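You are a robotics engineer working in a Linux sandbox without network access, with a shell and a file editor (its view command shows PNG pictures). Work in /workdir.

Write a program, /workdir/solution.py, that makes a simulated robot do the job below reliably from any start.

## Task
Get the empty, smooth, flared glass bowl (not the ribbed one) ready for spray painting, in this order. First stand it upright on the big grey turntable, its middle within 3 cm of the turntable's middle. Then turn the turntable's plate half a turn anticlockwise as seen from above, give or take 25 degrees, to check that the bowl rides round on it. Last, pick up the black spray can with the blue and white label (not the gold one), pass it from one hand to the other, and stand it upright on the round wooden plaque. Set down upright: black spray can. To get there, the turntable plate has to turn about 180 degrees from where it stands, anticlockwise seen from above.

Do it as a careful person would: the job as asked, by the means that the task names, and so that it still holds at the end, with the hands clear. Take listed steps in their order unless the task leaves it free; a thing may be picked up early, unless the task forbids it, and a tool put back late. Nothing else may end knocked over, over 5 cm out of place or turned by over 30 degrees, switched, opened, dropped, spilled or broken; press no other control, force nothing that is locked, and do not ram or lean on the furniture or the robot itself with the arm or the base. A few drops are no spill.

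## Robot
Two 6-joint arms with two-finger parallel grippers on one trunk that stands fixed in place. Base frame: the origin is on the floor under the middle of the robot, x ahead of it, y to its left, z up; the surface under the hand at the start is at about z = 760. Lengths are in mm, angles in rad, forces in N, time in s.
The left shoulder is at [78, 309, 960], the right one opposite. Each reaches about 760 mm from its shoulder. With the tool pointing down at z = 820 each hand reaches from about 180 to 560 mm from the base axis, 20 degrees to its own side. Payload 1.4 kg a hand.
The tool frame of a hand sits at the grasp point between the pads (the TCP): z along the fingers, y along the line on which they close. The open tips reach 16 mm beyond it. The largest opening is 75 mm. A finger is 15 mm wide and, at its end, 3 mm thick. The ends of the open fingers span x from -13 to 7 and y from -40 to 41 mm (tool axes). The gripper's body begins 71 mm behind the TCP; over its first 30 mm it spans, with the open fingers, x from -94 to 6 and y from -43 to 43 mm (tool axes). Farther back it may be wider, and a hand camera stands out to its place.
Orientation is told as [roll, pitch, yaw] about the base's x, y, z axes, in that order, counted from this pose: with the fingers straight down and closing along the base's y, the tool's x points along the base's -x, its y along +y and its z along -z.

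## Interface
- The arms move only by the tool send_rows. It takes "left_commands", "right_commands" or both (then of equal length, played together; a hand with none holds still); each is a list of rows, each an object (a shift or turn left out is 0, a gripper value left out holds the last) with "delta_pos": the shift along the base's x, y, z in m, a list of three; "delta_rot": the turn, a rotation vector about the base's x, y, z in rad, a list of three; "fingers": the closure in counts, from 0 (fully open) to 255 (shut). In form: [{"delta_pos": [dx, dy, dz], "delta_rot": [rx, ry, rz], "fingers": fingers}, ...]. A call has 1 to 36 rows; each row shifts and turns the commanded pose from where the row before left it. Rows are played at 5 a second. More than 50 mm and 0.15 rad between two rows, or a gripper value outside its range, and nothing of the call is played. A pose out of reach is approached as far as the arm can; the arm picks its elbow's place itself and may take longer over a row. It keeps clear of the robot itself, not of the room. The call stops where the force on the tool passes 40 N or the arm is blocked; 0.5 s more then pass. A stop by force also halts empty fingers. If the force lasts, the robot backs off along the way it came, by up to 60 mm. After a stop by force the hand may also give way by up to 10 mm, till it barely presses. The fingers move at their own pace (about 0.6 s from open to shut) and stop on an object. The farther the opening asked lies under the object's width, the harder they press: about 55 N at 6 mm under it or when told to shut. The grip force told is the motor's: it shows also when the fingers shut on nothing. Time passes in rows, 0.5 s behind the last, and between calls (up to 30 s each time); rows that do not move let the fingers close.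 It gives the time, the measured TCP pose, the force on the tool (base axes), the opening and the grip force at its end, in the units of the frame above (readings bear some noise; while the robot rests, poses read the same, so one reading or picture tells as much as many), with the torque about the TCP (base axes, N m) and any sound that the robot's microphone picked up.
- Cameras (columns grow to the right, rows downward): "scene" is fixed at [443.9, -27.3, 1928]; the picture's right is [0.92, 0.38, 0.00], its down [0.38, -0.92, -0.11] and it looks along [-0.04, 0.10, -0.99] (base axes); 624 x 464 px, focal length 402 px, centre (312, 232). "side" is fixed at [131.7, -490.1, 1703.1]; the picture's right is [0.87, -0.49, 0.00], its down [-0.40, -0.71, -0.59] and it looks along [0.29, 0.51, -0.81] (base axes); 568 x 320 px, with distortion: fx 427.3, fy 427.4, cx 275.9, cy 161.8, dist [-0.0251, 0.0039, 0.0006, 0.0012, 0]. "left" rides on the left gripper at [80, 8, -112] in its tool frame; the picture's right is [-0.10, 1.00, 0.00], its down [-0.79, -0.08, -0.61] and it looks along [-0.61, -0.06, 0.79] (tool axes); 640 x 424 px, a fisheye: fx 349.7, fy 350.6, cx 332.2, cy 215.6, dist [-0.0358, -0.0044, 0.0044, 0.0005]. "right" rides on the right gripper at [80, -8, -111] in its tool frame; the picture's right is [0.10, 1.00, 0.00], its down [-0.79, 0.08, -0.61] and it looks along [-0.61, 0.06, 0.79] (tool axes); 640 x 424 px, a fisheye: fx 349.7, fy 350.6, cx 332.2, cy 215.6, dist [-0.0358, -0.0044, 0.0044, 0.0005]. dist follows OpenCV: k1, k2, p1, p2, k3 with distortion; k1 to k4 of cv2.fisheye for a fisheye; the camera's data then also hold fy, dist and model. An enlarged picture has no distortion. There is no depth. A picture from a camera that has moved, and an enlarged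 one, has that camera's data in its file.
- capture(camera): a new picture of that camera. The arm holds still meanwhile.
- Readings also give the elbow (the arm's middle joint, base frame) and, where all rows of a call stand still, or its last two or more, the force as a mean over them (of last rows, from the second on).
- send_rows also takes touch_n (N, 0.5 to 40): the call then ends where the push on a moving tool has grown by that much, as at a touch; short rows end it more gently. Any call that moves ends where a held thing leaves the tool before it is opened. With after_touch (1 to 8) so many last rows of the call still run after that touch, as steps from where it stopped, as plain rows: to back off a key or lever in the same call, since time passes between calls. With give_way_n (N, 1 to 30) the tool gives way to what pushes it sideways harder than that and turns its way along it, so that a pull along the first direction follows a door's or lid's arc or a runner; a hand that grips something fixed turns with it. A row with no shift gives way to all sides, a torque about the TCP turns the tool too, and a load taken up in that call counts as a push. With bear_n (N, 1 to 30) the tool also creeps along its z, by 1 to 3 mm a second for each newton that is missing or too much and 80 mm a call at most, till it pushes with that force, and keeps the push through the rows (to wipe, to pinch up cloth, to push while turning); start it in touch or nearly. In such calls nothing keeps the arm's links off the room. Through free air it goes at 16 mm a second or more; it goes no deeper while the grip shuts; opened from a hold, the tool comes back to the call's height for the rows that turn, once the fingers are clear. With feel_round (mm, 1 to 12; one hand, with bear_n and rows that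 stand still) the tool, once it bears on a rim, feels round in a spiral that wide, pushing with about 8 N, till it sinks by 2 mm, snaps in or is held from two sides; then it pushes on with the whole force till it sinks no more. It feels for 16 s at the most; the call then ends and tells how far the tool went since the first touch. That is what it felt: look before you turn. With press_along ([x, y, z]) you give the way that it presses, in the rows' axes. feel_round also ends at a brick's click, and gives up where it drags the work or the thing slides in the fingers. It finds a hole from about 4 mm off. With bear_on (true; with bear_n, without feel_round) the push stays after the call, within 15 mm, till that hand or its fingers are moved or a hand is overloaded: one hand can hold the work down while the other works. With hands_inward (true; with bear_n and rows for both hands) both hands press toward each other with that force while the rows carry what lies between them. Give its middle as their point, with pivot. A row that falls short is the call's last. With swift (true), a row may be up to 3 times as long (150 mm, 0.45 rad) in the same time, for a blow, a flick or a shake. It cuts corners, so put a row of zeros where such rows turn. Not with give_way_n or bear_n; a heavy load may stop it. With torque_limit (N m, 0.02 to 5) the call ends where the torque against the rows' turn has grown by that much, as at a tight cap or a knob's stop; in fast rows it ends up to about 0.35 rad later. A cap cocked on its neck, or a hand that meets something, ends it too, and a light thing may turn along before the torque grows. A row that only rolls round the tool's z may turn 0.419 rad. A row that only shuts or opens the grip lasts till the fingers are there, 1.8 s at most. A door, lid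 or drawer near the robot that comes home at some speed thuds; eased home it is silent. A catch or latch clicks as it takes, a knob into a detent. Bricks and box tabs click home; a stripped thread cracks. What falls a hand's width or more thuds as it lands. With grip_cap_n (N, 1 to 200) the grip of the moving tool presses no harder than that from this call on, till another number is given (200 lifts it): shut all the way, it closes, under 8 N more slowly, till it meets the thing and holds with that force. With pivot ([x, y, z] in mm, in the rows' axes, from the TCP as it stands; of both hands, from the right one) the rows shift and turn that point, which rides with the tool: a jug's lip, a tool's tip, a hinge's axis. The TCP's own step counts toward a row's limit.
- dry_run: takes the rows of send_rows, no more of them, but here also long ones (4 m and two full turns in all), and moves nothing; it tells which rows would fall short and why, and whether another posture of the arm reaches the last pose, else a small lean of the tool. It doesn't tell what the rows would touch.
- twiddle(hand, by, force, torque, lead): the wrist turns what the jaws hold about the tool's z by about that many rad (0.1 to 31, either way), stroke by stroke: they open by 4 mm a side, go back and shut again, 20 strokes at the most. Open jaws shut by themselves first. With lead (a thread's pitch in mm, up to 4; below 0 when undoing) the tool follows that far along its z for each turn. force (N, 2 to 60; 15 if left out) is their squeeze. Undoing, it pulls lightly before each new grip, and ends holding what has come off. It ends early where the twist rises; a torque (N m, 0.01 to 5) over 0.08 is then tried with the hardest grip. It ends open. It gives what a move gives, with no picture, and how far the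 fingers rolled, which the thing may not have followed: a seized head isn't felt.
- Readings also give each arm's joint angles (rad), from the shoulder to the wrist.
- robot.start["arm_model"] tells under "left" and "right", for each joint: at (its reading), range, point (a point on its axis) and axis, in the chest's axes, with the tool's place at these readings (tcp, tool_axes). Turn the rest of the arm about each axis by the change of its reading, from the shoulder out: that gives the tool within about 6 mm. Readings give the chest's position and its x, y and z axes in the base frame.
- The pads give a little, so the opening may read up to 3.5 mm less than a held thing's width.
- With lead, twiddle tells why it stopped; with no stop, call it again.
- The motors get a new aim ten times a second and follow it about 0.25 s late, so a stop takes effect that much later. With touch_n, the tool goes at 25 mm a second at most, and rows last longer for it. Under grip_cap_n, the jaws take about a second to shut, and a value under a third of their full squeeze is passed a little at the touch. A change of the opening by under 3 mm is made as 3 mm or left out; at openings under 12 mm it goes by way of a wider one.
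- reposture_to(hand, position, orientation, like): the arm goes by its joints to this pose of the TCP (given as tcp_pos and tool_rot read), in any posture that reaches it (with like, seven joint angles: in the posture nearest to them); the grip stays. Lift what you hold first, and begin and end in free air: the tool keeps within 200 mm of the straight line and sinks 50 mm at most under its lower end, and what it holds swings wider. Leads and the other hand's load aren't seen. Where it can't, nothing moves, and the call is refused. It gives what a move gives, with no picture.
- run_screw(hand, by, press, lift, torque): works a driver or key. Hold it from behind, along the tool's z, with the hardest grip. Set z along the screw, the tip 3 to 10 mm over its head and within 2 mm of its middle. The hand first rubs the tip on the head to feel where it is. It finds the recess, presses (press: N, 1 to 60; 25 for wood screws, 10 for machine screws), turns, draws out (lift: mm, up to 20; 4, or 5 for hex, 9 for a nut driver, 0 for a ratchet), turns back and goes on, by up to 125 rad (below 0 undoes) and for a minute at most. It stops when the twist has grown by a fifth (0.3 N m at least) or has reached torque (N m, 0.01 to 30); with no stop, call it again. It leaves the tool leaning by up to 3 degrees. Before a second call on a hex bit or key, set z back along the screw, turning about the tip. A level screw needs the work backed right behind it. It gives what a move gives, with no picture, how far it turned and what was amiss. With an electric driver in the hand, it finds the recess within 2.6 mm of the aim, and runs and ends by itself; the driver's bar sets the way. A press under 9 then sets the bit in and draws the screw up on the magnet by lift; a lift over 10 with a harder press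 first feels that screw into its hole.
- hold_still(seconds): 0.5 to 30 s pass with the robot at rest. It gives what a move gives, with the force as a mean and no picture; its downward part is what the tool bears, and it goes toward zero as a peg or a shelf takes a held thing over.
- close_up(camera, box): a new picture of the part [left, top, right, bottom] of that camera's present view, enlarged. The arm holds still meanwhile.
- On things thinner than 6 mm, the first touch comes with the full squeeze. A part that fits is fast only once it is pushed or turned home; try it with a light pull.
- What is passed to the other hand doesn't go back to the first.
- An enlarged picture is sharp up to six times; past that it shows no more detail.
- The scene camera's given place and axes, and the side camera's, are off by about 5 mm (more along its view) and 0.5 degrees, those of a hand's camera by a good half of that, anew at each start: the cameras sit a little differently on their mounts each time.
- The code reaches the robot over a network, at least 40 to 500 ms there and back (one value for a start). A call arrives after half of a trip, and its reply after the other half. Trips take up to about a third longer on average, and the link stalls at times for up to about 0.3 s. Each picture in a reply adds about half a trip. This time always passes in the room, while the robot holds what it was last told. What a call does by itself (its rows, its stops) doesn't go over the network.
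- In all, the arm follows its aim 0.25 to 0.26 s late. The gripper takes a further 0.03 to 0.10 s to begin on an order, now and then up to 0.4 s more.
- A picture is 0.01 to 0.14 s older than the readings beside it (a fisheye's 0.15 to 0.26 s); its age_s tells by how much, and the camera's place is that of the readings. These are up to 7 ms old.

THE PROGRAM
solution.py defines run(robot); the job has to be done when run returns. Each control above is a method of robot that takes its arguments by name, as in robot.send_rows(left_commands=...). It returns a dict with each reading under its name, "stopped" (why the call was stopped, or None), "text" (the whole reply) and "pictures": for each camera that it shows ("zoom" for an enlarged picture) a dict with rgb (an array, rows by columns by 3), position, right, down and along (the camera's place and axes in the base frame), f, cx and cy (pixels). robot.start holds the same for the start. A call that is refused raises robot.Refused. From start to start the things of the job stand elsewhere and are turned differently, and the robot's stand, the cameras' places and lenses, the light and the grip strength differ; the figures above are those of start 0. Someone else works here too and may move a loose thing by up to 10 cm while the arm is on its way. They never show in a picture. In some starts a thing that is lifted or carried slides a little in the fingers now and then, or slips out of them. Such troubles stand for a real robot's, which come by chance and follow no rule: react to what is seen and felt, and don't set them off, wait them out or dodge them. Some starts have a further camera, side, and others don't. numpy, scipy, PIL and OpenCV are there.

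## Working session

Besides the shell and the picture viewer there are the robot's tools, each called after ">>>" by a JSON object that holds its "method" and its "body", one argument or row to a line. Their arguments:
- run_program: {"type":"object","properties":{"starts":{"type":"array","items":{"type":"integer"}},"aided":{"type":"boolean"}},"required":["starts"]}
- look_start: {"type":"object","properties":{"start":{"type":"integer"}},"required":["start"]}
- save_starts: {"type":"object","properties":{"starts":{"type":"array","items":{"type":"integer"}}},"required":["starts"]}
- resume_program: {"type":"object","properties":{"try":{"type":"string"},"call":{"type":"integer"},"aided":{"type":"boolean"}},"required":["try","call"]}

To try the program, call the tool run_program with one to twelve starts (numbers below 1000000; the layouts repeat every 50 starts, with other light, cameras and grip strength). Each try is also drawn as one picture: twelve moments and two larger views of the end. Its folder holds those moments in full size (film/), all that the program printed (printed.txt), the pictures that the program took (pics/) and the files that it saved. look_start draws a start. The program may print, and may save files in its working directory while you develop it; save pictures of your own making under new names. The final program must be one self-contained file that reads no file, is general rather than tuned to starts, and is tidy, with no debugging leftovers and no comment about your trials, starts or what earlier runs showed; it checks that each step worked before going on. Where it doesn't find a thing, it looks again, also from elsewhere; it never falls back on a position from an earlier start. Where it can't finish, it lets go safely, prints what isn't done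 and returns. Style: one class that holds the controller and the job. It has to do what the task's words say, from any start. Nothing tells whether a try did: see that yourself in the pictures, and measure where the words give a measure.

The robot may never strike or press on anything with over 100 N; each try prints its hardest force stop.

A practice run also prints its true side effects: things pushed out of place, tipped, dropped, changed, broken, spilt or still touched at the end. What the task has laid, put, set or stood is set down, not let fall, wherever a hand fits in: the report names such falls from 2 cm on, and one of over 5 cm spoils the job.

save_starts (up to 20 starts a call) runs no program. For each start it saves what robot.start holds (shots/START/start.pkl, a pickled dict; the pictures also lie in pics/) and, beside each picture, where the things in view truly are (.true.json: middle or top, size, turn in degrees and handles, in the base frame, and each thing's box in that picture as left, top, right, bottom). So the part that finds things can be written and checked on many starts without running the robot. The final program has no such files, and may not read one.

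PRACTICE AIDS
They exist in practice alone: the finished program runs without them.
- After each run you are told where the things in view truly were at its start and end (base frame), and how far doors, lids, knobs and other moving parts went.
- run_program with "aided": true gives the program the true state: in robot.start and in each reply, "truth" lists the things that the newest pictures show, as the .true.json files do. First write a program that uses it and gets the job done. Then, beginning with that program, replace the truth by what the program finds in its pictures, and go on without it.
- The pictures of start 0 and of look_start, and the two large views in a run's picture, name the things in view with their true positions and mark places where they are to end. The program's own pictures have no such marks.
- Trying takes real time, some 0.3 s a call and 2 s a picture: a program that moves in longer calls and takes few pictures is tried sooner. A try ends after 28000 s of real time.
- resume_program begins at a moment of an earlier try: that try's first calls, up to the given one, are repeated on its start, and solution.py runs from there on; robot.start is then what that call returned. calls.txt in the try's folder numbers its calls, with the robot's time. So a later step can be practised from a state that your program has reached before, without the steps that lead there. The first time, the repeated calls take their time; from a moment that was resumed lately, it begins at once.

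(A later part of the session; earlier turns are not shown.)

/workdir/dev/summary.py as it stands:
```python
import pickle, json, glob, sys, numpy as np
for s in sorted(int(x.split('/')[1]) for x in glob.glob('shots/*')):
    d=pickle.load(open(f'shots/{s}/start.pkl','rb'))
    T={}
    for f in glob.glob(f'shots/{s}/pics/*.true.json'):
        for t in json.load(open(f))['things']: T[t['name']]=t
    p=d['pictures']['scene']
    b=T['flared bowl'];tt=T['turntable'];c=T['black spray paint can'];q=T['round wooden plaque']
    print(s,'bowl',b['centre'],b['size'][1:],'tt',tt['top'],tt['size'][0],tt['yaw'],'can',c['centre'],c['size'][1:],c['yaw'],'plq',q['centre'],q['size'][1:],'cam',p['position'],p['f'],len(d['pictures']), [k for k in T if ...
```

```bash
cd /workdir; cat dev/src/20_move.py dev/src/30_vision.py dev/src/40_scene.py
```

```text
    # ------------------------------------------------------------------ moving

    def send(self, hand, targets, fingers=None, **options):
        """Plays commanded poses as rows. Returns why it ended early, or None."""
        targets = np.concatenate([self.command[hand][None], targets])
        rows = [{"delta_pos": (step[:3] / 1000).tolist(), "delta_rot": step[3:].tolist()}
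                for step in between(targets[:-1], targets[1:])]
        if fingers is not None:
            rows[0]["fingers"] = int(fingers)
        for first in range(0, len(rows), 36):
            try:
                self.now = self.robot.send_rows(**{hand + "_commands": rows[first:first + 36]}, **options)
            except self.robot.Refused as refusal:
                raise Setback(f"a move was refused: {refusal}") from None
            short = [key for key in self.now if "out of reach" in key]
            if self.now["stopped"] or short:
                self.command[hand] = self.reading(hand)
                return self.now["stopped"] or short[0]
            self.command[hand] = targets[min(first + 36, len(rows))]
        return None

    @staticmethod
    def paced(way, speed):
        """The poses of a way, spaced evenly at so many mm a row, with a soft start and end."""
        steps = between(way[:-1], way[1:])
        size = np.maximum(norm(steps[:, :3], axis=-1), 300 * norm(steps[:, 3:], axis=-1)) + 1e-6
        along = np.r_[0, np.cumsum(size)]
        count = int(along[-1] / speed) + 1
        shares = np.r_[0.35, 0.7, np.ones(count), 0.6, 0.25] if count > 2 else np.ones(count)
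        marks = np.cumsum(shares) / shares.sum() * along[-1]
        i = np.clip(np.searchsorted(along, marks) - 1, 0, len(size) - 1)
        return nudge(way[i], steps[i] * ((marks - along[i]) / size[i])[:, None])

    def follow(self, hand, way, speed):
        """Moves the tool along true poses that begin about where it is."""
        if way is None:
            raise Setback(f"no clear way for the {hand} arm")
        targets = self.paced(self.as_read(hand, way), speed)
        lead = between(self.as_read(hand, way[0]), self.command[hand])
        fade = np.linspace(1, 0, min(len(targets), 6) + 1)[1:]
        targets[:len(fade)] = nudge(targets[:len(fade)], fade[:, None] * lead)
        stopped = self.send(hand, targets)
        if stopped:
            raise Setback(f"the {hand} arm was stopped: {stopped}")

    def travel(self, hand, goal, speed=36, **room):
        way = self.free_route(hand, self.where(hand), goal, gap=self.gap(hand), load=self.held[hand], **room)
        self.follow(hand, way, speed)

    def glide(self, hand, goal, speed, **options):
        """Moves the tool straight to a true pose, keeping the command's lead over the arm."""
        twist = between(self.reading(hand), self.as_read(hand, goal))
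        way = nudge(self.command[hand], np.linspace(0, 1, 12)[:, None] * twist)
        return self.send(hand, self.paced(way, speed), **options)

    def settle(self, hand, goal, speed=10, within=2.0, tries=3):
        """Glides to a true pose and makes up for what the joints' friction holds back."""
        for _ in range(tries):
            miss = between(self.where(hand), goal)
            if norm(miss[:3]) < within and norm(miss[3:]) < within / 100:
                return
            stopped = self.glide(hand, goal, speed)
            if stopped:
                raise Setback(f"the {hand} arm was stopped: {stopped}")

    def pause(self, hand, rows=2, **options):
        return self.send(hand, np.repeat(self.command[hand][None], rows, 0), **options)

    def set_gap(self, hand, gap):
        self.pause(hand, 4, fingers=round(255 * (1 - gap / OPEN_GAP)))

    def park(self, hand):
        """Folds an arm out to its side, clear of the table and of the scene camera's view."""
        goal = self.chain(hand, [1.25 * SIDE[hand], -0.35, 1.65, 1.25, 0, 0])[0]
        if norm(self.where(hand)[:3, 3] - goal[:3, 3]) > 40:
            self.travel(hand, goal)

    # ------------------------------------------------------------------ pictures

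    @staticmethod
    def picture(raw, camera=None):
        """A picture with its camera's pose (x to the right, y down, z along the view)."""
        if camera is None:
            camera = np.eye(4)
            camera[:3] = np.array([raw["right"], raw["down"], raw["along"], raw["position"]]).T
            camera[:3, :3] = Rotation.from_matrix(camera[:3, :3]).as_matrix()
        return {**raw, "camera": camera, "eye": camera[:3, 3]}

    @staticmethod
    def project(pic, points):
        x, y, z = np.moveaxis((points - pic["eye"]) @ pic["camera"][:3, :3], -1, 0)
        if pic.get("model") == "fisheye":
            r = np.hypot(x, y) + 1e-9
            angle = np.minimum(np.arctan2(r, z), 1.45)
            k = angle * np.polyval(np.r_[pic["dist"][::-1], 1], angle * angle) / r
        else:
            k = 1 / np.maximum(z, 1.0)
        return vec(pic["cx"] + pic["f"] * k * x, pic["cy"] + pic.get("fy", pic["f"]) * k * y)

    @staticmethod
    def sample(image, pixels, outside=0.0):
        """An image's values at pixel places."""
        flat = (pixels - 0.5).astype(np.float32).reshape(-1, 2)
        padded = np.resize(flat, (len(flat) // 1024 + 1, 1024, 2))
        values = cv2.remap(image, padded, None, cv2.INTER_LINEAR, borderValue=(outside,) * 4)
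        return values.reshape((-1,) + image.shape[2:])[:len(flat)].reshape(pixels.shape[:-1] + image.shape[2:])

    @staticmethod
    def edges(rgb, hidden=None):
        """Thin edges, weak and strong alike, as unit vectors of twice their direction."""
        r, g, b = np.moveaxis(cv2.GaussianBlur(rgb.astype(np.float32), (0, 0), 1.0), -1, 0)
        channels = np.dstack([22 * np.sqrt((r + g + b) / 3 + 8), 1.2 * (r - b), 1.2 * g - 0.6 * (r + b)])
        gx, gy = (cv2.Sobel(channels, cv2.CV_32F, i, 1 - i) / 8 for i in (1, 0))
        c, s = (gx * gx - gy * gy).sum(-1), 2 * (gx * gy).sum(-1)
        energy, angle = np.hypot(c, s) + 1e-6, np.arctan2(s, c) / 2
        v, u = np.indices(energy.shape, dtype=np.float32)
        ahead, behind = (cv2.remap(energy, u + k * np.cos(angle), v + k * np.sin(angle), cv2.INTER_LINEAR,
                                   borderMode=cv2.BORDER_REPLICATE) for k in (1, -1))
        weight = ((energy >= ahead) & (energy > behind)) / (energy + max(1.0, 6 * np.percentile(energy, 40)))
        if hidden is not None:
            weight[hidden] = 0
        return np.dstack([weight * c, weight * s]).astype(np.float32)

    # An outline has a row for each point: its place, its tangent and a sideways offset in the view.

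    @staticmethod
    def ring(radius, height, count, offset=0.0):
        turns = np.arange(count) * 2 * pi / count
        c, s = np.cos(turns), np.sin(turns)
        return vec(radius * c, radius * s, height, -s, c, 0, offset)

    @staticmethod
    def polyline(corners, spacing):
        parts = []
        for a, b in zip(np.array(corners, float), np.array(corners[1:], float)):
            count = int(norm(b - a) / spacing) + 1
            shares = (np.arange(count)[:, None] + 0.5) / count
            parts.append(np.c_[a + shares * (b - a), np.tile(np.r_[unit(b - a), 0], (count, 1))])
        return np.vstack(parts)

    def outline(self, name, T, eye):
        """The edges that a thing at the pose T shows to an eye."""
        eye = carry(inv(T), [eye])[0]

        def facing(ring, least=0.0):
            return ring[(unit(ring[:, :3] * [1, 1, 0]) * unit(eye - ring[:, :3])).sum(-1) > least]

        if name == "plate":
            parts = [self.ring(PLATE_R - 0.5, 0, 110), facing(self.ring(PLATE_R + 1, -9, 110), 0.15)]
        elif name == "plaque":
            parts = [self.ring(PLAQUE_R - 8, 12, 50), facing(self.ring(PLAQUE_R, 3, 60), -0.45)]
        elif name in ("bowl", "ribbed"):
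            size = (BOWL_R, BOWL_H) if name == "bowl" else (RIBBED_R, RIBBED_H)
            parts = [self.ring(*size, 100, offset) for offset in (-1.5, 1.5)]
        else:
            parts = [facing(self.ring(CAN_R, height, 50), 0.08) for height in (2, CAN_LABEL)]
            view = eye - CAN_SHOULDER * UP
            sine = min(CAN_R / norm(view), 0.99)
            ball = self.ring(CAN_R * np.sqrt(1 - sine ** 2), CAN_R * sine, 50)
            ball = self.moved(ball, tool(CAN_SHOULDER * UP, np.arctan2(view[1], view[0]), np.arccos(-unit(view)[2]), 0))
            parts.append(ball[(ball[:, 2] > CAN_SHOULDER) & (ball[:, 2] < CAN_SHOULDER + 26)])
            if norm(eye[:2]) > CAN_R + 2:
                for turn in np.arctan2(eye[1], eye[0]) + np.array([-1, 1]) * np.arccos(CAN_R / norm(eye[:2])):
                    side = CAN_R * vec(np.cos(turn), np.sin(turn), 0)
                    parts.append(self.polyline([side + 5 * UP, side + CAN_SHOULDER * UP], 5))
            corners = np.array([(HEAD_X[i], HEAD_Y * j, 0) for i, j in ((0, -1), (1, -1), (1, 1), (0, 1), (0, -1))])
            for a, b in zip(corners, corners[1:]):
                seen = np.cross(b - a, UP) @ (eye - a) > 0
                for height, shown in ((CAN_H - 1, eye[2] > CAN_H or seen), (HEAD_FOOT, eye[2] < HEAD_FOOT or seen)):
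                    if shown:
                        parts.append(self.polyline([a + height * UP, b + height * UP], 3))
        return self.moved(np.vstack(parts), T)

    @staticmethod
    def moved(outline, T):
        return np.c_[carry(T, outline[:, :3]), outline[:, 3:6] @ T[:3, :3].T, outline[:, 6]]

    def drawn(self, pic, outline, pivot, twists):
        """Pixels, normals and pixels per mm of an outline that is moved about a pivot by each twist."""
        T = pose(pivot + twists[:, :3], twists[:, 3:])
        points = carry(T, outline[:, :3] - pivot)
        pixels = self.project(pic, points)
        tangent = self.project(pic, carry(T, outline[:, :3] + outline[:, 3:6] - pivot)) - pixels
        normal = unit(tangent)[..., ::-1] * [1, -1]
        pixels += normal * (outline[:, 6] * pic["f"] / norm(points - pic["eye"], axis=-1))[..., None]
        return pixels, normal, norm(tangent, axis=-1)

    def agreement(self, field, pixels, normal):
        """How well the edges at these pixels run across the normals, and how strong they are."""
        c, s = np.moveaxis(self.sample(field, pixels), -1, 0)
        nx, ny = np.moveaxis(normal, -1, 0)
        return c * (nx * nx - ny * ny) + 2 * s * nx * ny, np.hypot(c, s)

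    def align(self, pic, outline, pivot, spread, seeds=1500):
        """Lays an outline on a picture's edges by a twist about a pivot, of this prior covariance.

        Returns the twist, its information matrix, and for each point whether it found an edge
        (nan where it is out of sight)."""
        root = np.linalg.cholesky(spread)
        spacing = np.median(norm(np.diff(outline[:, :3], axis=0), axis=1))
        weight = np.minimum(self.drawn(pic, outline, pivot, np.zeros((1, 6)))[2][0] * spacing / 12, 1)
        every = max(1, len(outline) // 130)
        z = self.rng.normal(size=(seeds, 6))
        pixels, normal, _ = self.drawn(pic, outline[::every], pivot, z @ root.T)
        broad = self.agreement(10 * cv2.GaussianBlur(pic["edges"], (0, 0), 4), pixels, normal)[0]
        z = np.vstack([z[np.argsort(0.25 * (z * z).sum(1) - every * broad @ weight[::every])[:6]], np.zeros(6)])
        fine = 1.75 * cv2.GaussianBlur(pic["edges"], (0, 0), 0.7)
        for reach in (6, 5, 4, 4, 3, 3, 2.5, 2, 2, 1.5, 1.5, 1.2, 1.2):
            offsets, step = np.linspace(-2.5 * reach, 2.5 * reach, int(5 * reach) + 3, retstep=True)
            pixels, normal, _ = self.drawn(pic, outline, pivot, z @ root.T)
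            across, strength = self.agreement(fine, pixels[:, :, None] + offsets[:, None] * normal[:, :, None],
                                              normal[:, :, None])
            response = 4 * np.maximum(across - 0.75 * strength, 0) * np.exp(-0.5 * (offsets / reach) ** 2) * step
            total = response.sum(-1)
            trust = total / (total + 0.3) * weight / reach ** 2
            slopes = np.stack([((self.drawn(pic, outline, pivot, z @ root.T + 0.01 * column)[0] - pixels)
                                * normal).sum(-1) / 0.01 for column in root.T], -1)
            information = np.einsum("mni,mn,mnj->mij", slopes, trust, slopes)
            pull = np.einsum("mni,mn->mi", slopes, trust * (response @ offsets) / (total + 1e-6)) - z
            z = z + np.linalg.solve(information + np.eye(6), pull[..., None])[..., 0]
        found = np.minimum(total / 0.9, 1)
        best = np.argmax(found @ weight - 0.5 * (z * z).sum(1))
        shown = self.sample((~pic["hidden"]).astype(np.float32), pixels[best]) > 0.9
        return z[best] @ root.T, inv(root).T @ information[best] @ inv(root), np.where(shown, found[best], np.nan)

    @staticmethod
    def support(found):
        """The share of an outline's visible points that lie on edges; 0 when too few are visible."""
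        shown = ~np.isnan(found)
        return float(found[shown].mean()) if shown.sum() >= max(12, 0.15 * len(found)) else 0.0

    # ------------------------------------------------------------------ the hand cameras

    def fit_mount(self, hand, raw):
        """Finds how a hand's camera sits on its mount from the open fingers in its picture."""
        pic = self.picture(raw, inv(self.reading(hand)) @ self.picture(raw)["camera"])
        pic["edges"], pic["hidden"] = self.edges(raw["rgb"]), np.zeros(raw["rgb"].shape[:2], bool)
        finger = np.array([(-33, 37.5, -24), (-15, 37.5, 1), (-2, 37.5, 15), (6, 40, 15), (6, 45, -10), (6, 61, -48)])
        outline = np.vstack([self.polyline(finger * [1, side, 1], 2.5) for side in (1, -1)])
        twist, _, found = self.align(pic, outline, pic["eye"], np.diag([2.0] * 3 + [0.004] * 3) ** 2, 300)
        self.mount[hand] = nudge(pic["camera"], -twist * (self.support(found) > 0.4))

    def hand_picture(self, hand):
        """A new picture from a hand's camera, with the hand's own gripper masked."""
        self.pause(hand, 1)
        T = self.where(hand)
        pic = self.picture(self.robot.capture(camera=hand)["pictures"][hand], T @ self.mount[hand])
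        g = self.gap(hand) / 2
        finger = np.array([(6, g, 16), (-6, g, 16), (6, g + 3, 16), (6, g + 10, -20), (6, g + 26, -50),
                           (6, g + 26, -70), (6, g, -70), (-50, g, -40), (-97, g, -55), (-97, g + 26, -60)])
        palm = list(itertools.product((8, -97), (-48, 0, 48), (-62, -90)))
        own = np.zeros(pic["rgb"].shape[:2], np.uint8)
        for part in (finger, finger * [1, -1, 1], palm):
            cv2.fillConvexPoly(own, cv2.convexHull(self.project(pic, carry(T, part)).astype(np.int32)), 1)
        grey = pic["rgb"].mean(-1)
        dark = (cv2.dilate(own, np.ones((13, 13))) > 0) & (grey < 1.6 * np.median(grey[own > 0]) + 25)
        lens = norm(np.moveaxis(np.indices(grey.shape), 0, -1) - [pic["cy"], pic["cx"]], axis=-1) > 340
        pic["hidden"] = (cv2.dilate((own | dark).astype(np.uint8), np.ones((7, 7))) > 0) | lens
        pic["edges"] = self.edges(pic["rgb"], pic["hidden"])
        pic["tool"] = T
        return pic

    def sight(self, hand, focus=None, pic=None):
        """Corrects a hand's pose by the things that its camera shows, and most by the focus.

        Returns how well the focus, or else everything, was found where it is thought to be."""
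        pic = pic or self.hand_picture(hand)
        T, read = pic["tool"], self.reading(hand)
        carried = [load[0] for load in self.held.values() if load]
        names = [name for name in ("plate", "plaque", "bowl", "can")
                 if name in self.things and (name == focus or name not in carried)]
        parts = {name: self.outline(name, self.things[name], pic["eye"]) for name in names}
        spread = self.error(hand, read, True)[1] + np.diag([3.0] * 3 + [0.008] * 3) ** 2
        twist, information, found = self.align(pic, np.vstack(list(parts.values())), T[:3, 3], 1.5 * spread)
        noise = inv(information + np.diag([0.02] * 3 + [5.0] * 3) ** 2)
        better = nudge(T, -twist)
        if focus:
            pic = {**self.picture(pic, better @ self.mount[hand])}
            loose = inv(inv(noise) + inv(spread)) + np.diag([5.0] * 3 + [0.012] * 3) ** 2
            twist, information, found = self.align(pic, self.outline(focus, self.things[focus], pic["eye"]),
                                                   better[:3, 3], loose, 300)
            noise = inv(information + inv(noise + np.diag([5.0] * 3 + [0.012] * 3) ** 2))
            better = nudge(better, -twist)
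        support = self.support(found)
        if support > 0.3:
            noise += np.diag([0.7 if focus else 2.0] * 3 + [0.005] * 3) ** 2
            self.sightings[hand].append((self.joints(hand, read), between(read, better), noise))
        return support

    def sight_load(self, hand, pic=None):
        """Measures how the held thing sits in the hand. Returns how well it was found."""
        pic = pic or self.hand_picture(hand)
        T, (name, seat) = pic["tool"], self.held[hand]
        for spread in ([5.0] * 3 + [0.09] * 3, [2.0] * 3 + [0.02] * 3):
            twist, _, found = self.align(pic, self.outline(name, T @ seat, pic["eye"]), T[:3, 3], np.diag(spread) ** 2)
            seat = inv(T) @ nudge(T, twist) @ seat
        support = self.support(found)
        if support > 0.3:
            self.held[hand] = (name, seat)
        return support

    def calibrate(self, hand):
        """Lets a hand look over the table from two postures, to learn its joints' offsets."""
        marks = np.array([self.things[name][:3, 3] for name in ("plate", "plaque", "bowl", "can")])
        joints = self.rng.uniform([-1.4, -0.4, 0.8, -0.5, -0.7, -1.6], [1.4, 1.0, 2.4, 1.4, 0.7, 1.6], (6000, 6))
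        T = self.chain(hand, joints)[0]
        x, y, z = np.moveaxis(carry(inv(T @ self.mount[hand]), marks), -1, 0)
        shown = (z > 120) & (np.abs(x) < 0.75 * z) & (y < -0.05 * z) & (y > -0.55 * z)
        steep = np.clip(-unit(marks - T[:, None, :3, 3])[..., 2], 0, 0.7)
        worth = (shown * steep * np.minimum(450 / norm(vec(x, y, z), axis=-1), 1.2)) @ [1.5, 1, 1.2, 0.8]
        for _ in range(2):
            best = np.argsort(-worth)[:200]
            best = best[self.room(hand, T[best]) > 60]
            if not len(best):
                return
            self.travel(hand, T[best[0]], want=45)
            self.sight(hand)
            worth = worth * np.minimum(norm(joints - joints[best[0]], axis=1) / 1.2, 1)

    # ------------------------------------------------------------------ the scene camera

    def scene_picture(self, raw=None):
        """A picture of the scene camera, whole or enlarged, with the robot masked."""
        pic = self.picture(raw or self.robot.capture(camera="scene")["pictures"]["scene"])
        robot = np.zeros(pic["rgb"].shape[:2], np.uint8)
        corners = self.slab + SLAB_HALF * np.array(list(itertools.product((-1, 1), repeat=3)))
        cv2.fillConvexPoly(robot, cv2.convexHull(self.project(pic, corners).astype(np.int32)), 1)
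        balls = [(vec(0, 0, np.arange(880, 1500, 30)), np.full(21, 35))]
        balls += [self.balls(hand, self.where(hand), self.gap(hand)) for hand in SIDE]
        for middles, radii in balls:
            sizes = (radii + 10) * pic["f"] / np.maximum((middles - pic["eye"]) @ pic["along"], 100)
            for (u, v), size in zip(self.project(pic, middles), sizes):
                cv2.circle(robot, (int(u), int(v)), int(size), 1, -1)
        pic["hidden"] = robot > 0
        pic["edges"] = self.edges(pic["rgb"], pic["hidden"])
        return pic

    def close_up(self, middle, radius):
        """An enlarged scene picture of a ball of space, or None where that is out of view."""
        whole = self.picture(self.robot.start["pictures"]["scene"])
        centre, size = self.project(whole, middle), whole["rgb"].shape[1::-1]
        half = max(radius * whole["f"] / ((middle - whole["eye"]) @ whole["along"]), 36)
        low, high = np.maximum(centre - half, 0), np.minimum(centre + half, size)
        if (high - low).min() < 20:
            return None
        box = [int(value) for value in (*low, *high)]
        return self.scene_picture(self.robot.close_up(camera="scene", box=box)["pictures"]["zoom"])

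    def ring_places(self, pic, name):
        """The likeliest places of a round thing in a whole scene picture, the best first."""
        radius, height, foot = {"plate": (PLATE_R, PLATE_TOP, PLATE_TOP), "plaque": (PLAQUE_R - 1, TABLE + 4, TABLE),
                                "bowl": (BOWL_R, TABLE + BOWL_H, TABLE),
                                "ribbed": (RIBBED_R, TABLE + RIBBED_H, TABLE)}[name]
        grid = vec(*np.meshgrid(np.arange(-20, 1100, 2.0), np.arange(-850, 850, 2.0)), height)
        pixels = self.project(pic, grid)
        rgb = self.sample(pic["rgb"], pixels)
        shown = self.sample((~pic["hidden"]).astype(np.float32), pixels) > 0.9
        field = self.edges(rgb, cv2.dilate((~shown).astype(np.uint8), np.ones((5, 5))) > 0)
        dx, dy = np.meshgrid(*[np.arange(-140, 141, 2.0)] * 2)
        r, turn = np.hypot(dx, dy), np.arctan2(dy, dx)

        def mean(image, kernel):
            return cv2.filter2D(image.astype(np.float32), -1, kernel.astype(np.float32), borderType=cv2.BORDER_CONSTANT)

        band = np.exp(-0.5 * ((r - radius) / 3) ** 2) / (pi * radius)
        score = mean(field[..., 0], band * np.cos(2 * turn)) + mean(field[..., 1], band * np.sin(2 * turn))
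        score /= np.maximum(mean(shown, band / band.sum()), 0.6)
        inner = (r < 0.8 * radius) / (r < 0.8 * radius).sum()
        seen = np.maximum(mean(shown, inner), 0.2)
        colour = rgb.astype(np.float32)
        tint = (colour[..., 0] - colour[..., 2]) / (colour.mean(-1) + 10)
        tint -= np.median(tint[shown & (grid[..., 0] > 450)])
        dark = colour.mean(-1) < 0.5 * np.median(colour.mean(-1)[shown & (grid[..., 0] > 450)])
        if name == "plaque":
            score *= np.clip(mean(tint * shown, inner) / seen / 0.1, 0, 1)
        elif name == "ribbed":
            score *= np.clip(0.5 + 5 * mean(dark * shown, inner) / seen, 0, 1)
        else:
            score *= np.clip(1 - 4 * mean((dark | (tint > 0.15)) * shown, inner) / seen, 0, 1)
        return [(value, pose([*grid[i, j, :2], foot])) for value, i, j in self.peaks(score, 21)]

    @staticmethod
    def peaks(score, width, count=3):
        places = np.argwhere((score == maximum_filter(score, width)) & (score > 0))
        return sorted(((float(score[tuple(place)]), *place) for place in places), reverse=True)[:count]

    def can_looks(self, pic, T):
        """How much a picture looks like the black can at each of the poses T: a black top on a light label."""
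        if "black" not in pic:
            colour = cv2.GaussianBlur(pic["rgb"].astype(np.float32), (0, 0), 0.8)
            grey = colour.mean(-1) / np.percentile(colour.mean(-1)[~pic["hidden"]], 70)
            warm = (colour[..., 0] - colour[..., 2]) / (colour.mean(-1) + 20)
            warm -= np.median(warm[(grey > 0.9) & ~pic["hidden"]])
            black = np.clip((0.68 - grey) / 0.15, 0, 1) * np.clip((0.3 - np.abs(warm)) / 0.1, 0, 1)
            pic["black"] = np.where(pic["hidden"], 0.4, black).astype(np.float32)
        view = unit(pic["eye"] - T[..., :3, 3] - CAN_SHOULDER * T[..., :3, 2])
        slant = (view * T[..., :3, 2]).sum(-1, keepdims=True)
        side = unit(np.cross(T[..., :3, 2], view))
        upward, front = np.cross(view, side), np.cross(side, T[..., :3, 2])
        turns = np.linspace(-1, 1, 7)[:, None]

        def blackness(height, radius, first, second, span):
            points = (T[..., :3, 3] + height * T[..., :3, 2])[..., None, :] + radius * (
                np.cos(span * turns) * first[..., None, :] + np.sin(span * turns) * side[..., None, :])
            return self.sample(pic["black"], self.project(pic, points + second[..., None, :]), 0.4).mean(-1)

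        top = (blackness(CAN_SHOULDER + 4, 26, upward, 0 * view, 1.5) + blackness(CAN_H - 8, 11, upward, 0 * view, 2.7)
               + blackness(CAN_SHOULDER + 8, 28, front, 0 * view, 1.2)) / 3
        around = (blackness(CAN_SHOULDER, 44, side, 0 * view, 0) + blackness(CAN_SHOULDER, 44, -side, 0 * view, 0)
                  + blackness(CAN_H, 42, upward, 0 * view, 1.5) + blackness(110, CAN_R, front, 0 * view, 1.0)
                  + blackness(30, CAN_R + 4 * np.abs(slant[..., None, :]), front, 0 * view, 1.0)) / 5
        return top - around

    def can_places(self, pic):
        """The likeliest places of the upright can in a whole scene picture, the best first."""
        grid = pose(vec(*np.meshgrid(np.arange(180, 950, 6.0), np.arange(-650, 650, 6.0)), TABLE))
        return [(value, grid[i, j]) for value, i, j in self.peaks(self.can_looks(pic, grid), 13)]
```

```bash
cd /workdir; cat dev/lib.py; cat dev/t12.py; python3 dev/summary.py
```

```text
import numpy as np, cv2, json, pickle, glob
from scipy.spatial.transform import Rotation as Rot
DOWN=np.diag([-1.,1.,-1.])
SIDE={'left':1.,'right':-1.}
def tool_R(rpy): return Rot.from_euler('xyz',rpy).as_matrix()@DOWN
def rpy_of(R): return Rot.from_matrix(R@DOWN).as_euler('xyz')
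def rv(v): return Rot.from_rotvec(v).as_matrix()
def unit(v): v=np.asarray(v,float); return v/np.linalg.norm(v,axis=-1,keepdims=True)
L1,L2A,L2B,L3,L4,OFF=264.,245.,60.,73.8,166.4,44.1
L2=np.hypot(L2A,L2B); A2=np.arctan2(L2B,L2A)
LO=np.array([-2.583,-1.536,0.035,-1.536,-1.536,-2.059]); HI=np.array([2.583,2.059,3.054,1.536,1.536,2.059])
def canon(hand,q):
    s=SIDE[hand]
    return np.array([-s*q[0],q[1],q[3],q[4],s*(q[5]-np.pi/2),-s*q[6]])
def uncanon(hand,c):
    s=SIDE[hand]
    return [-s*c[0],c[1],0.,c[2],c[3],s*c[4]+np.pi/2,-s*c[5]]
def fk(hand,c):
    c=np.asarray(c,float); y,a,b,w,t,r=np.moveaxis(c,-1,0)
    e=np.stack([np.cos(y),np.sin(y),0*y],-1); n=np.stack([-np.sin(y),np.cos(y),0*y],-1); up=np.array([0,0,1.])
    D=lambda an: np.sin(an)[...,None]*e+np.cos(an)[...,None]*up
    sh=np.array([60,300*SIDE[hand],960.])+20*e
    el=sh+L1*D(a); wr=el+L2*D(a+b-A2); d=D(a+b+w); C=wr+L3*d
    z=np.cos(t)[...,None]*d+np.sin(t)[...,None]*n
    x0=D(a+b+w+np.pi/2); y0=np.cross(z,x0)
    x=np.cos(r)[...,None]*x0+np.sin(r)[...,None]*y0
    R=np.stack([x,np.cross(z,x),z],-1)
    return C+L4*z+OFF*x,R,(sh,el,wr,C,x0,n)
def ik(hand,p,R):
    p=np.asarray(p,float); x=R[...,0]; z=R[...,2]
    C=p-L4*z-OFF*x-np.array([60,300*SIDE[hand],960.])
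    y=np.arctan2(C[...,1],C[...,0]); cy,sy=np.cos(y),np.sin(y)
    t=np.arcsin(np.clip(-sy*z[...,0]+cy*z[...,1],-1,1))
    pit=np.arctan2(cy*z[...,0]+sy*z[...,1],z[...,2])%(2*np.pi)
    u=np.hypot(C[...,0],C[...,1])-20-L3*np.sin(pit); v=C[...,2]-L3*np.cos(pit)
    d=np.hypot(u,v); k=(d*d-L1*L1-L2*L2)/(2*L1*L2); g=np.arccos(np.clip(k,-1,1))
    a=np.arctan2(u,v)-np.arctan2(L2*np.sin(g),L1+L2*np.cos(g)); b=g+A2
    x0=np.stack([np.cos(pit)*cy,np.cos(pit)*sy,-np.sin(pit)],-1); y0=np.cross(z,x0)
    r=np.arctan2((x*y0).sum(-1),(x*x0).sum(-1))
    c=np.stack([y,a,b,pit-a-b,t,r],-1)
    m=np.minimum(c-LO,HI-c).min(-1)
    return c,np.minimum(m,(L1+L2-d)/100)
def project(p,X):
    d=np.asarray(X,float)-p['position']; x,y,z=d@p['right'],d@p['down'],d@p['along']
    fy=p.get('fy',p['f'])
    if p.get('model')=='fisheye':
        r=np.hypot(x,y)+1e-9; th=np.arctan2(r,z); k=p['dist']; t2=th*th
        s=th*(1+t2*(k[0]+t2*(k[1]+t2*(k[2]+t2*k[3]))))/r; x,y=x*s,y*s
    else:
        x,y=x/z,y/z
        if 'dist' in p:
            k1,k2,p1,p2,k3=p['dist']; r2=x*x+y*y; s=1+r2*(k1+r2*(k2+r2*k3))
            x,y=x*s+2*p1*x*y+p2*(r2+2*x*x),y*s+p1*(r2+2*y*y)+2*p2*x*y
    return np.stack([p['cx']+p['f']*x,p['cy']+fy*y],-1)
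def rays(p,uv):
    uv=np.asarray(uv,float); K=np.array([[p['f'],0,p['cx']],[0,p.get('fy',p['f']),p['cy']],[0,0,1]])
    a=uv.reshape(-1,1,2)
    if p.get('model')=='fisheye': n=cv2.fisheye.undistortPoints(a,K,np.array(p['dist'],float))
    else: n=cv2.undistortPoints(a,K,np.array(p.get('dist',[0,0,0,0,0]),float))
    n=n.reshape(uv.shape)
    return unit(n[...,:1]*p['right']+n[...,1:]*p['down']+p['along'])
def on_plane(p,uv,z):
    d=rays(p,uv); return p['position']+d*((z-p['position'][2])/d[...,2])[...,None]
def load_pic(f):
    p=json.load(open(f[:-4]+'.json'))
    for k in ('position','right','down','along'): p[k]=np.array(p[k])
    p['rgb']=cv2.imread(f)[:,:,::-1].copy(); return p
def start(s): return pickle.load(open(f'/workdir/shots/{s}/start.pkl','rb'))
def truth(s):
    T={}
    for f in glob.glob(f'/workdir/shots/{s}/pics/*.true.json'):
        for t in json.load(open(f))['things']: T[t['name']]=t
    return T
def circle(c,r,n=90):
    a=np.arange(n)*2*np.pi/n
    return np.array(c,float)+r*np.stack([np.cos(a),np.sin(a),0*a],-1)
def dots(im,pic,X,col=(255,0,0),sc=1,rad=1):
    X=np.asarray(X,float).reshape(-1,3)
    X=X[unit(X-pic['position'])@pic['along']>0.2]
    for u,v in project(pic,X):
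        if abs(u)<5000 and abs(v)<5000: cv2.circle(im,(int(round((u*sc-.5)*16)),int(round((v*sc-.5)*16))),int(rad*16),col,-1,cv2.LINE_AA,4)
def mont(ims,cols,out):
    h=max(i.shape[0] for i in ims); w=max(i.shape[1] for i in ims); rows=(len(ims)+cols-1)//cols
    M=np.zeros((rows*h,cols*w,3),np.uint8)
    for k,i in enumerate(ims):
        if i.ndim==2: i=np.dstack([i]*3)
        M[k//cols*h:k//cols*h+i.shape[0],k%cols*w:k%cols*w+i.shape[1]]=i
    cv2.imwrite('/workdir/tmp/'+out,M[:,:,::-1])
def rect(pic,o,ex,ey,nx,ny,res):
    gx,gy=np.meshgrid((np.arange(nx)-(nx-1)/2)*res,(np.arange(ny)-(ny-1)/2)*res)
    X=np.array(o,float)+gx[...,None]*np.array(ex,float)+gy[...,None]*np.array(ey,float)
    uv=(project(pic,X)-.5).astype(np.float32)
    return cv2.remap(pic['rgb'],uv[...,0],uv[...,1],cv2.INTER_CUBIC)
def grid(im,res,step=10,gam=1):
    im=(255*(im/255.)**gam).astype(np.uint8); h,w=im.shape[:2]; ov=im.copy()
    for k in range(-40,41):
        x=int(round((w-1)/2+k*step/res)); y=int(round((h-1)/2+k*step/res)); c=(255,0,0) if k%5==0 else (0,200,0)
        cv2.line(ov,(x,0),(x,h),c,1); cv2.line(ov,(0,y),(w,y),c,1)
    return cv2.addWeighted(im,.75,ov,.25,0)
def hand_balls(gap):
    g=gap/2; B=[]
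    for s in (1,-1):
        for x,y,z,r in ((0,1.5,12,5),(-3,3,3,7),(-1,5,-9,7),(-14,5,-8,7),(-3,9,-24,10),(-18,9,-22,10),(-32,9,-24,9),(-6,15,-43,14),(-28,15,-42,14),(-52,14,-46,13),(-6,17,-58,14),(-32,17,-58,14),(-58,15,-60,14),(-84,13,-60,14)):
            B.append((x,s*(g+y),z,r))
    for x in (-8,-32,-56,-84):
        for y in (-33,-11,11,33): B.append((x,y,-76,15))
    B+=[(-84,0,-98,18),(-44,0,-105,32),(-44,0,-135,32),(-44,0,-165,33),(-44,0,-190,32),(5,0,-123,10),(30,0,-123,10),(55,0,-123,11),(88,0,-122,20)]
    return np.array(B,float)
def arm_balls(hand,c,gap=75.):
    p,R,(sh,el,wr,C,x0,n)=fk(hand,c); B=hand_balls(gap)
    X=p[...,None,:]+np.einsum('...ij,kj->...ki',R,B[:,:3])
    up=np.cross(wr-el,n)/L2
    pts=[C-62*x0,C-30*x0+.5*(wr-C),wr]+[el+t*(wr-el)+up*k for t,k in ((0,0),(.12,35),(.3,38),(.48,28),(.66,18),(.84,8))]+[sh+t*(el-sh) for t in (0,.2,.4,.6,.8)]
    rad=[44,42,46,48,46,38,36,36,38,46,38,36,36,38]
    return np.concatenate([X,np.stack(pts,-2)],-2),np.concatenate([B[:,3],rad])
def draw_balls(im,pic,X,r,col=(255,0,0)):
    for x,q in zip(X,r):
        d=(x-pic['position'])@pic['along']
        if d<30: continue
        u,v=project(pic,x); cv2.circle(im,(int(u),int(v)),int(q*pic['f']/d),col,1)
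def clearance(X,r,cyl):
    d=X[...,2]-760-r
    q=np.abs(X-[41.5,0,826.5])-[121.5,430,33.5]
    d=np.minimum(d,np.linalg.norm(np.maximum(q,0),axis=-1)-r)
    d=np.minimum(d,np.hypot(X[...,0],X[...,1])-40-r)
    for x,y,R,top in cyl:
        a=np.hypot(X[...,0]-x,X[...,1]-y)-R; b=X[...,2]-top
        d=np.minimum(d,np.hypot(np.maximum(a,0),np.maximum(b,0))+np.minimum(np.maximum(a,b),0)-r)
    return d.min(-1)
import sys,glob,pickle,numpy as np,time
exec(''.join(open(f).read() for f in sorted(glob.glob('/workdir/dev/src/[0-4]*.py'))))
import lib
np.set_printoptions(precision=1,suppress=True,linewidth=200)
class R: pass
for s in range(40):
    r=R(); r.start=lib.start(s); j=Job(r); T=lib.truth(s); t0=time.time()
    pic=j.scene_picture(r.start['pictures']['scene']); out=f'{s:2d}'
    tt=np.array(T['turntable']['top']); a=radians(T['turntable']['yaw']+90)
    tr={'plate':tt,'plaque':T['round wooden plaque']['centre'],'bowl':T['flared bowl']['centre'],'can':T['black spray paint can']['centre'],'ribbed':tt+spin(a)[:3,:3]@[10,544,0]}
    for n,x in tr.items():
        c=j.can_places(pic) if n=='can' else j.ring_places(pic,n)
        d=[norm(p[:2,3]-np.array(x)[:2]) for v,p in c]
        good=[(v,e) for (v,p),e in zip(c,d) if e<35]; bad=[v for (v,p),e in zip(c,d) if e>=35]
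        out+=f' | {n} '+(f'{good[0][0]:.2f} ({good[0][1]:2.0f})' if good else '  none   ')+f' {max(bad+[0]):.2f}'
    print(out)
print(time.time()-t0)
0 bowl [665.0, 94.0, 807.0] [180.0, 94.0] tt [678.0, -192.0, 786.0] 220.0 -90.0 can [328.0, 215.0, 873.0] [66.0, 228.0] -43.0 plq [455.0, -229.0, 766.0] [120.0, 12.0] cam [ 443.9  -27.3 1928. ] 401.7 4 []
1 bowl [670.0, 80.0, 807.0] [180.0, 94.0] tt [678.0, -192.0, 786.0] 220.0 -90.0 can [367.0, 219.0, 873.0] [66.0, 228.0] 98.0 plq [482.0, -140.0, 766.0] [120.0, 12.0] cam [ 434.6  308.9 1899.3] 637.4 4 []
2 bowl [613.0, 127.0, 807.0] [180.0, 94.0] tt [578.0, -142.0, 786.0] 220.0 -90.0 can [411.0, 218.0, 873.0] [66.0, 228.0] 124.0 plq [395.0, 69.0, 766.0] [120.0, 12.0] cam [ 530.9 -274.3 1743.7] 470.6 4 ['ribbed bowl']
3 bowl [577.0, 38.0, 807.0] [180.0, 94.0] tt [578.0, -242.0, 786.0] 220.0 -90.0 can [367.0, 41.0, 873.0] [66.0, 228.0] -95.0 plq [295.0, -181.0, 766.0] [120.0, 12.0] cam [  85.8  -98.3 1866.4] 578.4 4 ['ribbed bowl', 'bag of wooden balls', 'sanding block']
4 bowl [544.0, -306.0, 807.0] [180.0, 94.0] tt [344.0, -544.0, 786.0] 220.0 -135.0 can [313.0, -96.0, 873.0] [66.0, 228.0] 40.0 plq [173.0, -243.0, 766.0] [120.0, 12.0] cam [ 378.9   -5.9 2259.3] 637.4 4 ['painting turntable']
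5 bowl [726.0, -56.0, 807.0] [180.0, 94.0] tt [556.0, -191.0, 786.0] 220.0 -135.0 can [551.0, 271.0, 873.0] [66.0, 228.0] 36.0 plq [343.0, -47.0, 766.0] [120.0, 12.0] cam [ 567.   -30.1 1794.3] 444.2 4 ['sanding block', 'outlet switch', 'art brush', 'glue gun plug']
6 bowl [724.0, 125.0, 807.0] [180.0, 94.0] tt [678.0, -192.0, 786.0] 220.0 -90.0 can [356.0, 223.0, 873.0] [66.0, 228.0] 86.0 plq [399.0, -9.0, 766.0] [120.0, 12.0] cam [ 377.1  399.5 1868.5] 637.4 4 []
7 bowl [526.0, 142.0, 807.0] [180.0, 94.0] tt [528.0, -142.0, 786.0] 220.0 -90.0 can [212.0, 146.0, 873.0] [66.0, 228.0] -15.0 plq [298.0, -115.0, 766.0] [120.0, 12.0] cam [ 190.4  344.4 1870.4] 637.4 4 ['ribbed bowl', 'bag of wooden balls', 'outlet switch', 'sanding block']
8 bowl [629.0, 114.0, 807.0] [180.0, 94.0] tt [628.0, -192.0, 786.0] 220.0 -90.0 can [429.0, 242.0, 873.0] [66.0, 228.0] -120.0 plq [392.0, -236.0, 766.0] [120.0, 12.0] cam [ 476.8  333.3 1865.5] 615.1 4 ['ribbed bowl', 'bag of wooden balls']
9 bowl [626.0, 18.0, 807.0] [180.0, 94.0] tt [628.0, -242.0, 786.0] 220.0 -90.0 can [439.0, 123.0, 873.0] [66.0, 228.0] 162.0 plq [381.0, -60.0, 766.0] [120.0, 12.0] cam [ 337.6  -44.3 1908.6] 528.6 4 ['ribbed bowl', 'bag of wooden balls']
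10 bowl [595.0, 178.0, 807.0] [180.0, 94.0] tt [578.0, -142.0, 786.0] 220.0 -90.0 can [413.0, 154.0, 873.0] [66.0, 228.0] -160.0 plq [373.0, -123.0, 766.0] [120.0, 12.0] cam [ 571.9  375.8 1821.1] 611.4 4 ['ribbed bowl', 'bag of wooden balls']
11 bowl [565.0, 131.0, 807.0] [180.0, 94.0] tt [528.0, -142.0, 786.0] 220.0 -90.0 can [371.0, 167.0, 874.0] [66.0, 228.0] -114.0 plq [223.0, -149.0, 766.0] [120.0, 12.0] cam [ 119.2  264.3 1863.4] 637.4 4 ['ribbed bowl', 'bag of wooden balls', 'sanding block', 'outlet switch']
12 bowl [453.0, -327.0, 807.0] [180.0, 94.0] tt [273.0, -474.0, 786.0] 220.0 -135.0 can [412.0, 1.0, 873.0] [66.0, 228.0] -78.0 plq [250.0, -211.0, 766.0] [120.0, 12.0] cam [ 305.1 -443.  2206.2] 534.3 4 ['painting turntable', 'loaded glue stick', 'glue gun', 'glue gun trigger', 'sheet of paper', 'outlet switch']
13 bowl [723.0, 8.0, 807.0] [180.0, 94.0] tt [556.0, -191.0, 786.0] 220.0 -135.0 can [646.0, 177.0, 873.0] [66.0, 228.0] -20.0 plq [472.0, 188.0, 766.0] [120.0, 12.0] cam [ 598.1  111.1 1788.9] 547.4 4 ['sanding block', 'outlet switch', 'art brush']
14 bowl [592.0, 71.0, 807.0] [180.0, 94.0] tt [578.0, -192.0, 786.0] 220.0 -90.0 can [291.0, 116.0, 873.0] [66.0, 228.0] 26.0 plq [266.0, -158.0, 766.0] [120.0, 12.0] cam [ 245.7  169.4 1900.4] 451.9 4 ['ribbed bowl', 'bag of wooden balls']
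15 bowl [537.0, -8.0, 807.0] [180.0, 94.0] tt [578.0, -242.0, 786.0] 220.0 -90.0 can [386.0, 260.0, 873.0] [66.0, 228.0] 19.0 plq [327.0, -120.0, 766.0] [120.0, 12.0] cam [ 456.1  -55.4 1912.9] 479.8 4 ['ribbed bowl', 'bag of wooden balls']
16 bowl [706.0, 71.0, 807.0] [180.0, 94.0] tt [728.0, -242.0, 786.0] 220.0 -90.0 can [426.0, 194.0, 873.0] [66.0, 228.0] -51.0 plq [484.0, -209.0, 766.0] [120.0, 12.0] cam [ 567.6  -84.5 1925.8] 435.1 4 []
17 bowl [624.0, -120.0, 807.0] [180.0, 94.0] tt [414.0, -332.0, 786.0] 220.0 -135.0 can [465.0, 178.0, 873.0] [66.0, 228.0] -54.0 plq [414.0, -39.0, 766.0] [120.0, 12.0] cam [ 648.1  -22.6 1804.4] 622.2 4 ['outlet switch', 'glue gun plug', 'sanding block', 'loaded glue stick', 'glue gun', 'glue gun trigger', 'wire stand', 'glue gun cord', 'sheet of paper', 'art brush']
18 bowl [587.0, 60.0, 807.0] [180.0, 94.0] tt [628.0, -242.0, 786.0] 220.0 -90.0 can [382.0, 77.0, 873.0] [66.0, 228.0] 129.0 plq [423.0, -135.0, 766.0] [120.0, 12.0] cam [ 602.6  -30.1 1900.9] 418.4 4 ['ribbed bowl', 'bag of wooden balls']
19 bowl [690.0, -2.0, 807.0] [180.0, 94.0] tt [678.0, -292.0, 786.0] 220.0 -90.0 can [457.0, 208.0, 873.0] [66.0, 228.0] -162.0 plq [426.0, -315.0, 766.0] [120.0, 12.0] cam [ 414.6  258.9 1894.9] 517.9 4 ['painting turntable']
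20 bowl [672.0, 20.0, 807.0] [180.0, 94.0] tt [678.0, -192.0, 786.0] 220.0 -90.0 can [384.0, 286.0, 873.0] [66.0, 228.0] -44.0 plq [419.0, -210.0, 766.0] [120.0, 12.0] cam [ 472.3  400.5 1859.3] 618.6 4 ['painting turntable']
21 bowl [568.0, 187.0, 807.0] [180.0, 94.0] tt [578.0, -142.0, 786.0] 220.0 -90.0 can [392.0, 199.0, 873.0] [66.0, 228.0] 159.0 plq [324.0, 53.0, 766.0] [120.0, 12.0] cam [ 625.    69.2 1868.7] 487.0 4 ['ribbed bowl', 'bag of wooden balls']
22 bowl [631.0, 90.0, 807.0] [180.0, 94.0] tt [628.0, -142.0, 786.0] 220.0 -90.0 can [458.0, 262.0, 873.0] [66.0, 228.0] 115.0 plq [392.0, 87.0, 766.0] [120.0, 12.0] cam [ 516.9  207.5 1813.6] 637.4 4 []
23 bowl [673.0, 60.0, 807.0] [180.0, 94.0] tt [628.0, -192.0, 786.0] 220.0 -90.0 can [457.0, 193.0, 873.0] [66.0, 228.0] -71.0 plq [397.0, -105.0, 766.0] [120.0, 12.0] cam [ 334.8  363.3 1840.5] 637.4 4 ['painting turntable', 'ribbed bowl', 'bag of wooden balls']
24 bowl [671.0, 82.0, 807.0] [180.0, 94.0] tt [628.0, -142.0, 786.0] 220.0 -90.0 can [417.0, 246.0, 873.0] [66.0, 228.0] -139.0 plq [348.0, 79.0, 766.0] [120.0, 12.0] cam [ 602.9   34.1 1822.4] 461.2 4 []
25 bowl [658.0, 83.0, 807.0] [180.0, 94.0] tt [628.0, -242.0, 786.0] 220.0 -90.0 can [467.0, -15.0, 873.0] [66.0, 228.0] 16.0 plq [375.0, -220.0, 766.0] [120.0, 12.0] cam [ 326.5  111.1 1896.6] 637.4 4 ['ribbed bowl', 'bag of wooden balls']
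26 bowl [589.0, 162.0, 807.0] [180.0, 94.0] tt [628.0, -142.0, 786.0] 220.0 -90.0 can [337.0, 94.0, 873.0] [66.0, 228.0] -92.0 plq [286.0, -73.0, 766.0] [120.0, 12.0] cam [ 206.2   90.1 1903.8] 392.7 4 ['ribbed bowl', 'bag of wooden balls']
27 bowl [602.0, 151.0, 807.0] [180.0, 94.0] tt [628.0, -142.0, 786.0] 220.0 -90.0 can [349.0, 341.0, 873.0] [66.0, 228.0] 147.0 plq [454.0, -78.0, 766.0] [120.0, 12.0] cam [ 2.2240e+02 -1.4000e+00  1.8789e+03] 591.3 4 ['ribbed bowl']
28 bowl [676.0, 86.0, 807.0] [180.0, 94.0] tt [628.0, -242.0, 786.0] 220.0 -90.0 can [306.0, 215.0, 873.0] [66.0, 228.0] 29.0 plq [351.0, -136.0, 766.0] [120.0, 12.0] cam [ 646.2  145.2 1898.7] 546.5 4 ['ribbed bowl']
29 bowl [522.0, 124.0, 807.0] [180.0, 94.0] tt [578.0, -192.0, 786.0] 220.0 -90.0 can [327.0, 182.0, 873.0] [66.0, 228.0] 101.0 plq [333.0, -11.0, 766.0] [120.0, 12.0] cam [ 428.7  166.4 1908.4] 637.4 4 ['ribbed bowl', 'bag of wooden balls']
30 bowl [586.0, 167.0, 807.0] [180.0, 94.0] tt [628.0, -142.0, 786.0] 220.0 -90.0 can [403.0, 289.0, 873.0] [66.0, 228.0] -11.0 plq [421.0, -46.0, 766.0] [120.0, 12.0] cam [ 544.7  361.7 1855.7] 637.4 4 []
31 bowl [674.0, 7.0, 807.0] [180.0, 94.0] tt [628.0, -242.0, 786.0] 220.0 -90.0 can [392.0, 184.0, 873.0] [66.0, 228.0] 80.0 plq [436.0, -210.0, 766.0] [120.0, 12.0] cam [ 218.3  297.4 1840.6] 505.7 4 ['ribbed bowl', 'bag of wooden balls']
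32 bowl [587.0, 84.0, 807.0] [180.0, 94.0] tt [578.0, -192.0, 786.0] 220.0 -90.0 can [278.0, 133.0, 873.0] [66.0, 228.0] 133.0 plq [393.0, -218.0, 766.0] [120.0, 12.0] cam [ 366.5  444.1 1835. ] 637.4 4 ['ribbed bowl', 'bag of wooden balls']
33 bowl [666.0, 174.0, 807.0] [180.0, 94.0] tt [628.0, -142.0, 786.0] 220.0 -90.0 can [332.0, 148.0, 873.0] [66.0, 228.0] -180.0 plq [345.0, -5.0, 766.0] [120.0, 12.0] cam [ 191.9  -23.9 1869. ] 538.1 4 ['ribbed bowl', 'bag of wooden balls']
34 bowl [616.0, 67.0, 807.0] [180.0, 94.0] tt [628.0, -192.0, 786.0] 220.0 -90.0 can [456.0, 245.0, 873.0] [66.0, 228.0] 106.0 plq [355.0, -108.0, 766.0] [120.0, 12.0] cam [ 517.3  -27.1 1854.2] 556.9 4 ['ribbed bowl']
35 bowl [686.0, 146.0, 807.0] [180.0, 94.0] tt [728.0, -142.0, 786.0] 220.0 -90.0 can [427.0, 236.0, 873.0] [66.0, 228.0] 135.0 plq [518.0, -174.0, 766.0] [120.0, 12.0] cam [ 428.6  399.7 1853.6] 637.4 4 []
36 bowl [687.0, -21.0, 807.0] [180.0, 94.0] tt [556.0, -191.0, 786.0] 220.0 -135.0 can [515.0, 226.0, 873.0] [66.0, 228.0] 156.0 plq [408.0, 33.0, 766.0] [120.0, 12.0] cam [ 569.6  -72.2 1785. ] 468.0 4 ['sanding block', 'outlet switch', 'art brush', 'glue gun plug']
37 bowl [640.0, 144.0, 807.0] [180.0, 94.0] tt [628.0, -142.0, 786.0] 220.0 -90.0 can [362.0, 114.0, 873.0] [66.0, 228.0] 41.0 plq [452.0, -159.0, 766.0] [120.0, 12.0] cam [ 501.4  320.3 1864.6] 637.4 4 ['ribbed bowl', 'bag of wooden balls']
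38 bowl [688.0, 1.0, 807.0] [180.0, 94.0] tt [556.0, -191.0, 786.0] 220.0 -135.0 can [759.0, 299.0, 873.0] [66.0, 228.0] -23.0 plq [376.0, -13.0, 766.0] [120.0, 12.0] cam [ 630.7   -7.1 1885.4] 494.1 4 ['sanding block', 'outlet switch', 'art brush']
39 bowl [744.0, -58.0, 807.0] [180.0, 94.0] tt [556.0, -262.0, 786.0] 220.0 -135.0 can [565.0, 241.0, 873.0] [66.0, 228.0] 113.0 plq [386.0, -21.0, 766.0] [120.0, 12.0] cam [ 475.4 -156.6 1823. ] 437.2 4 ['sanding block', 'outlet switch', 'art brush']
```

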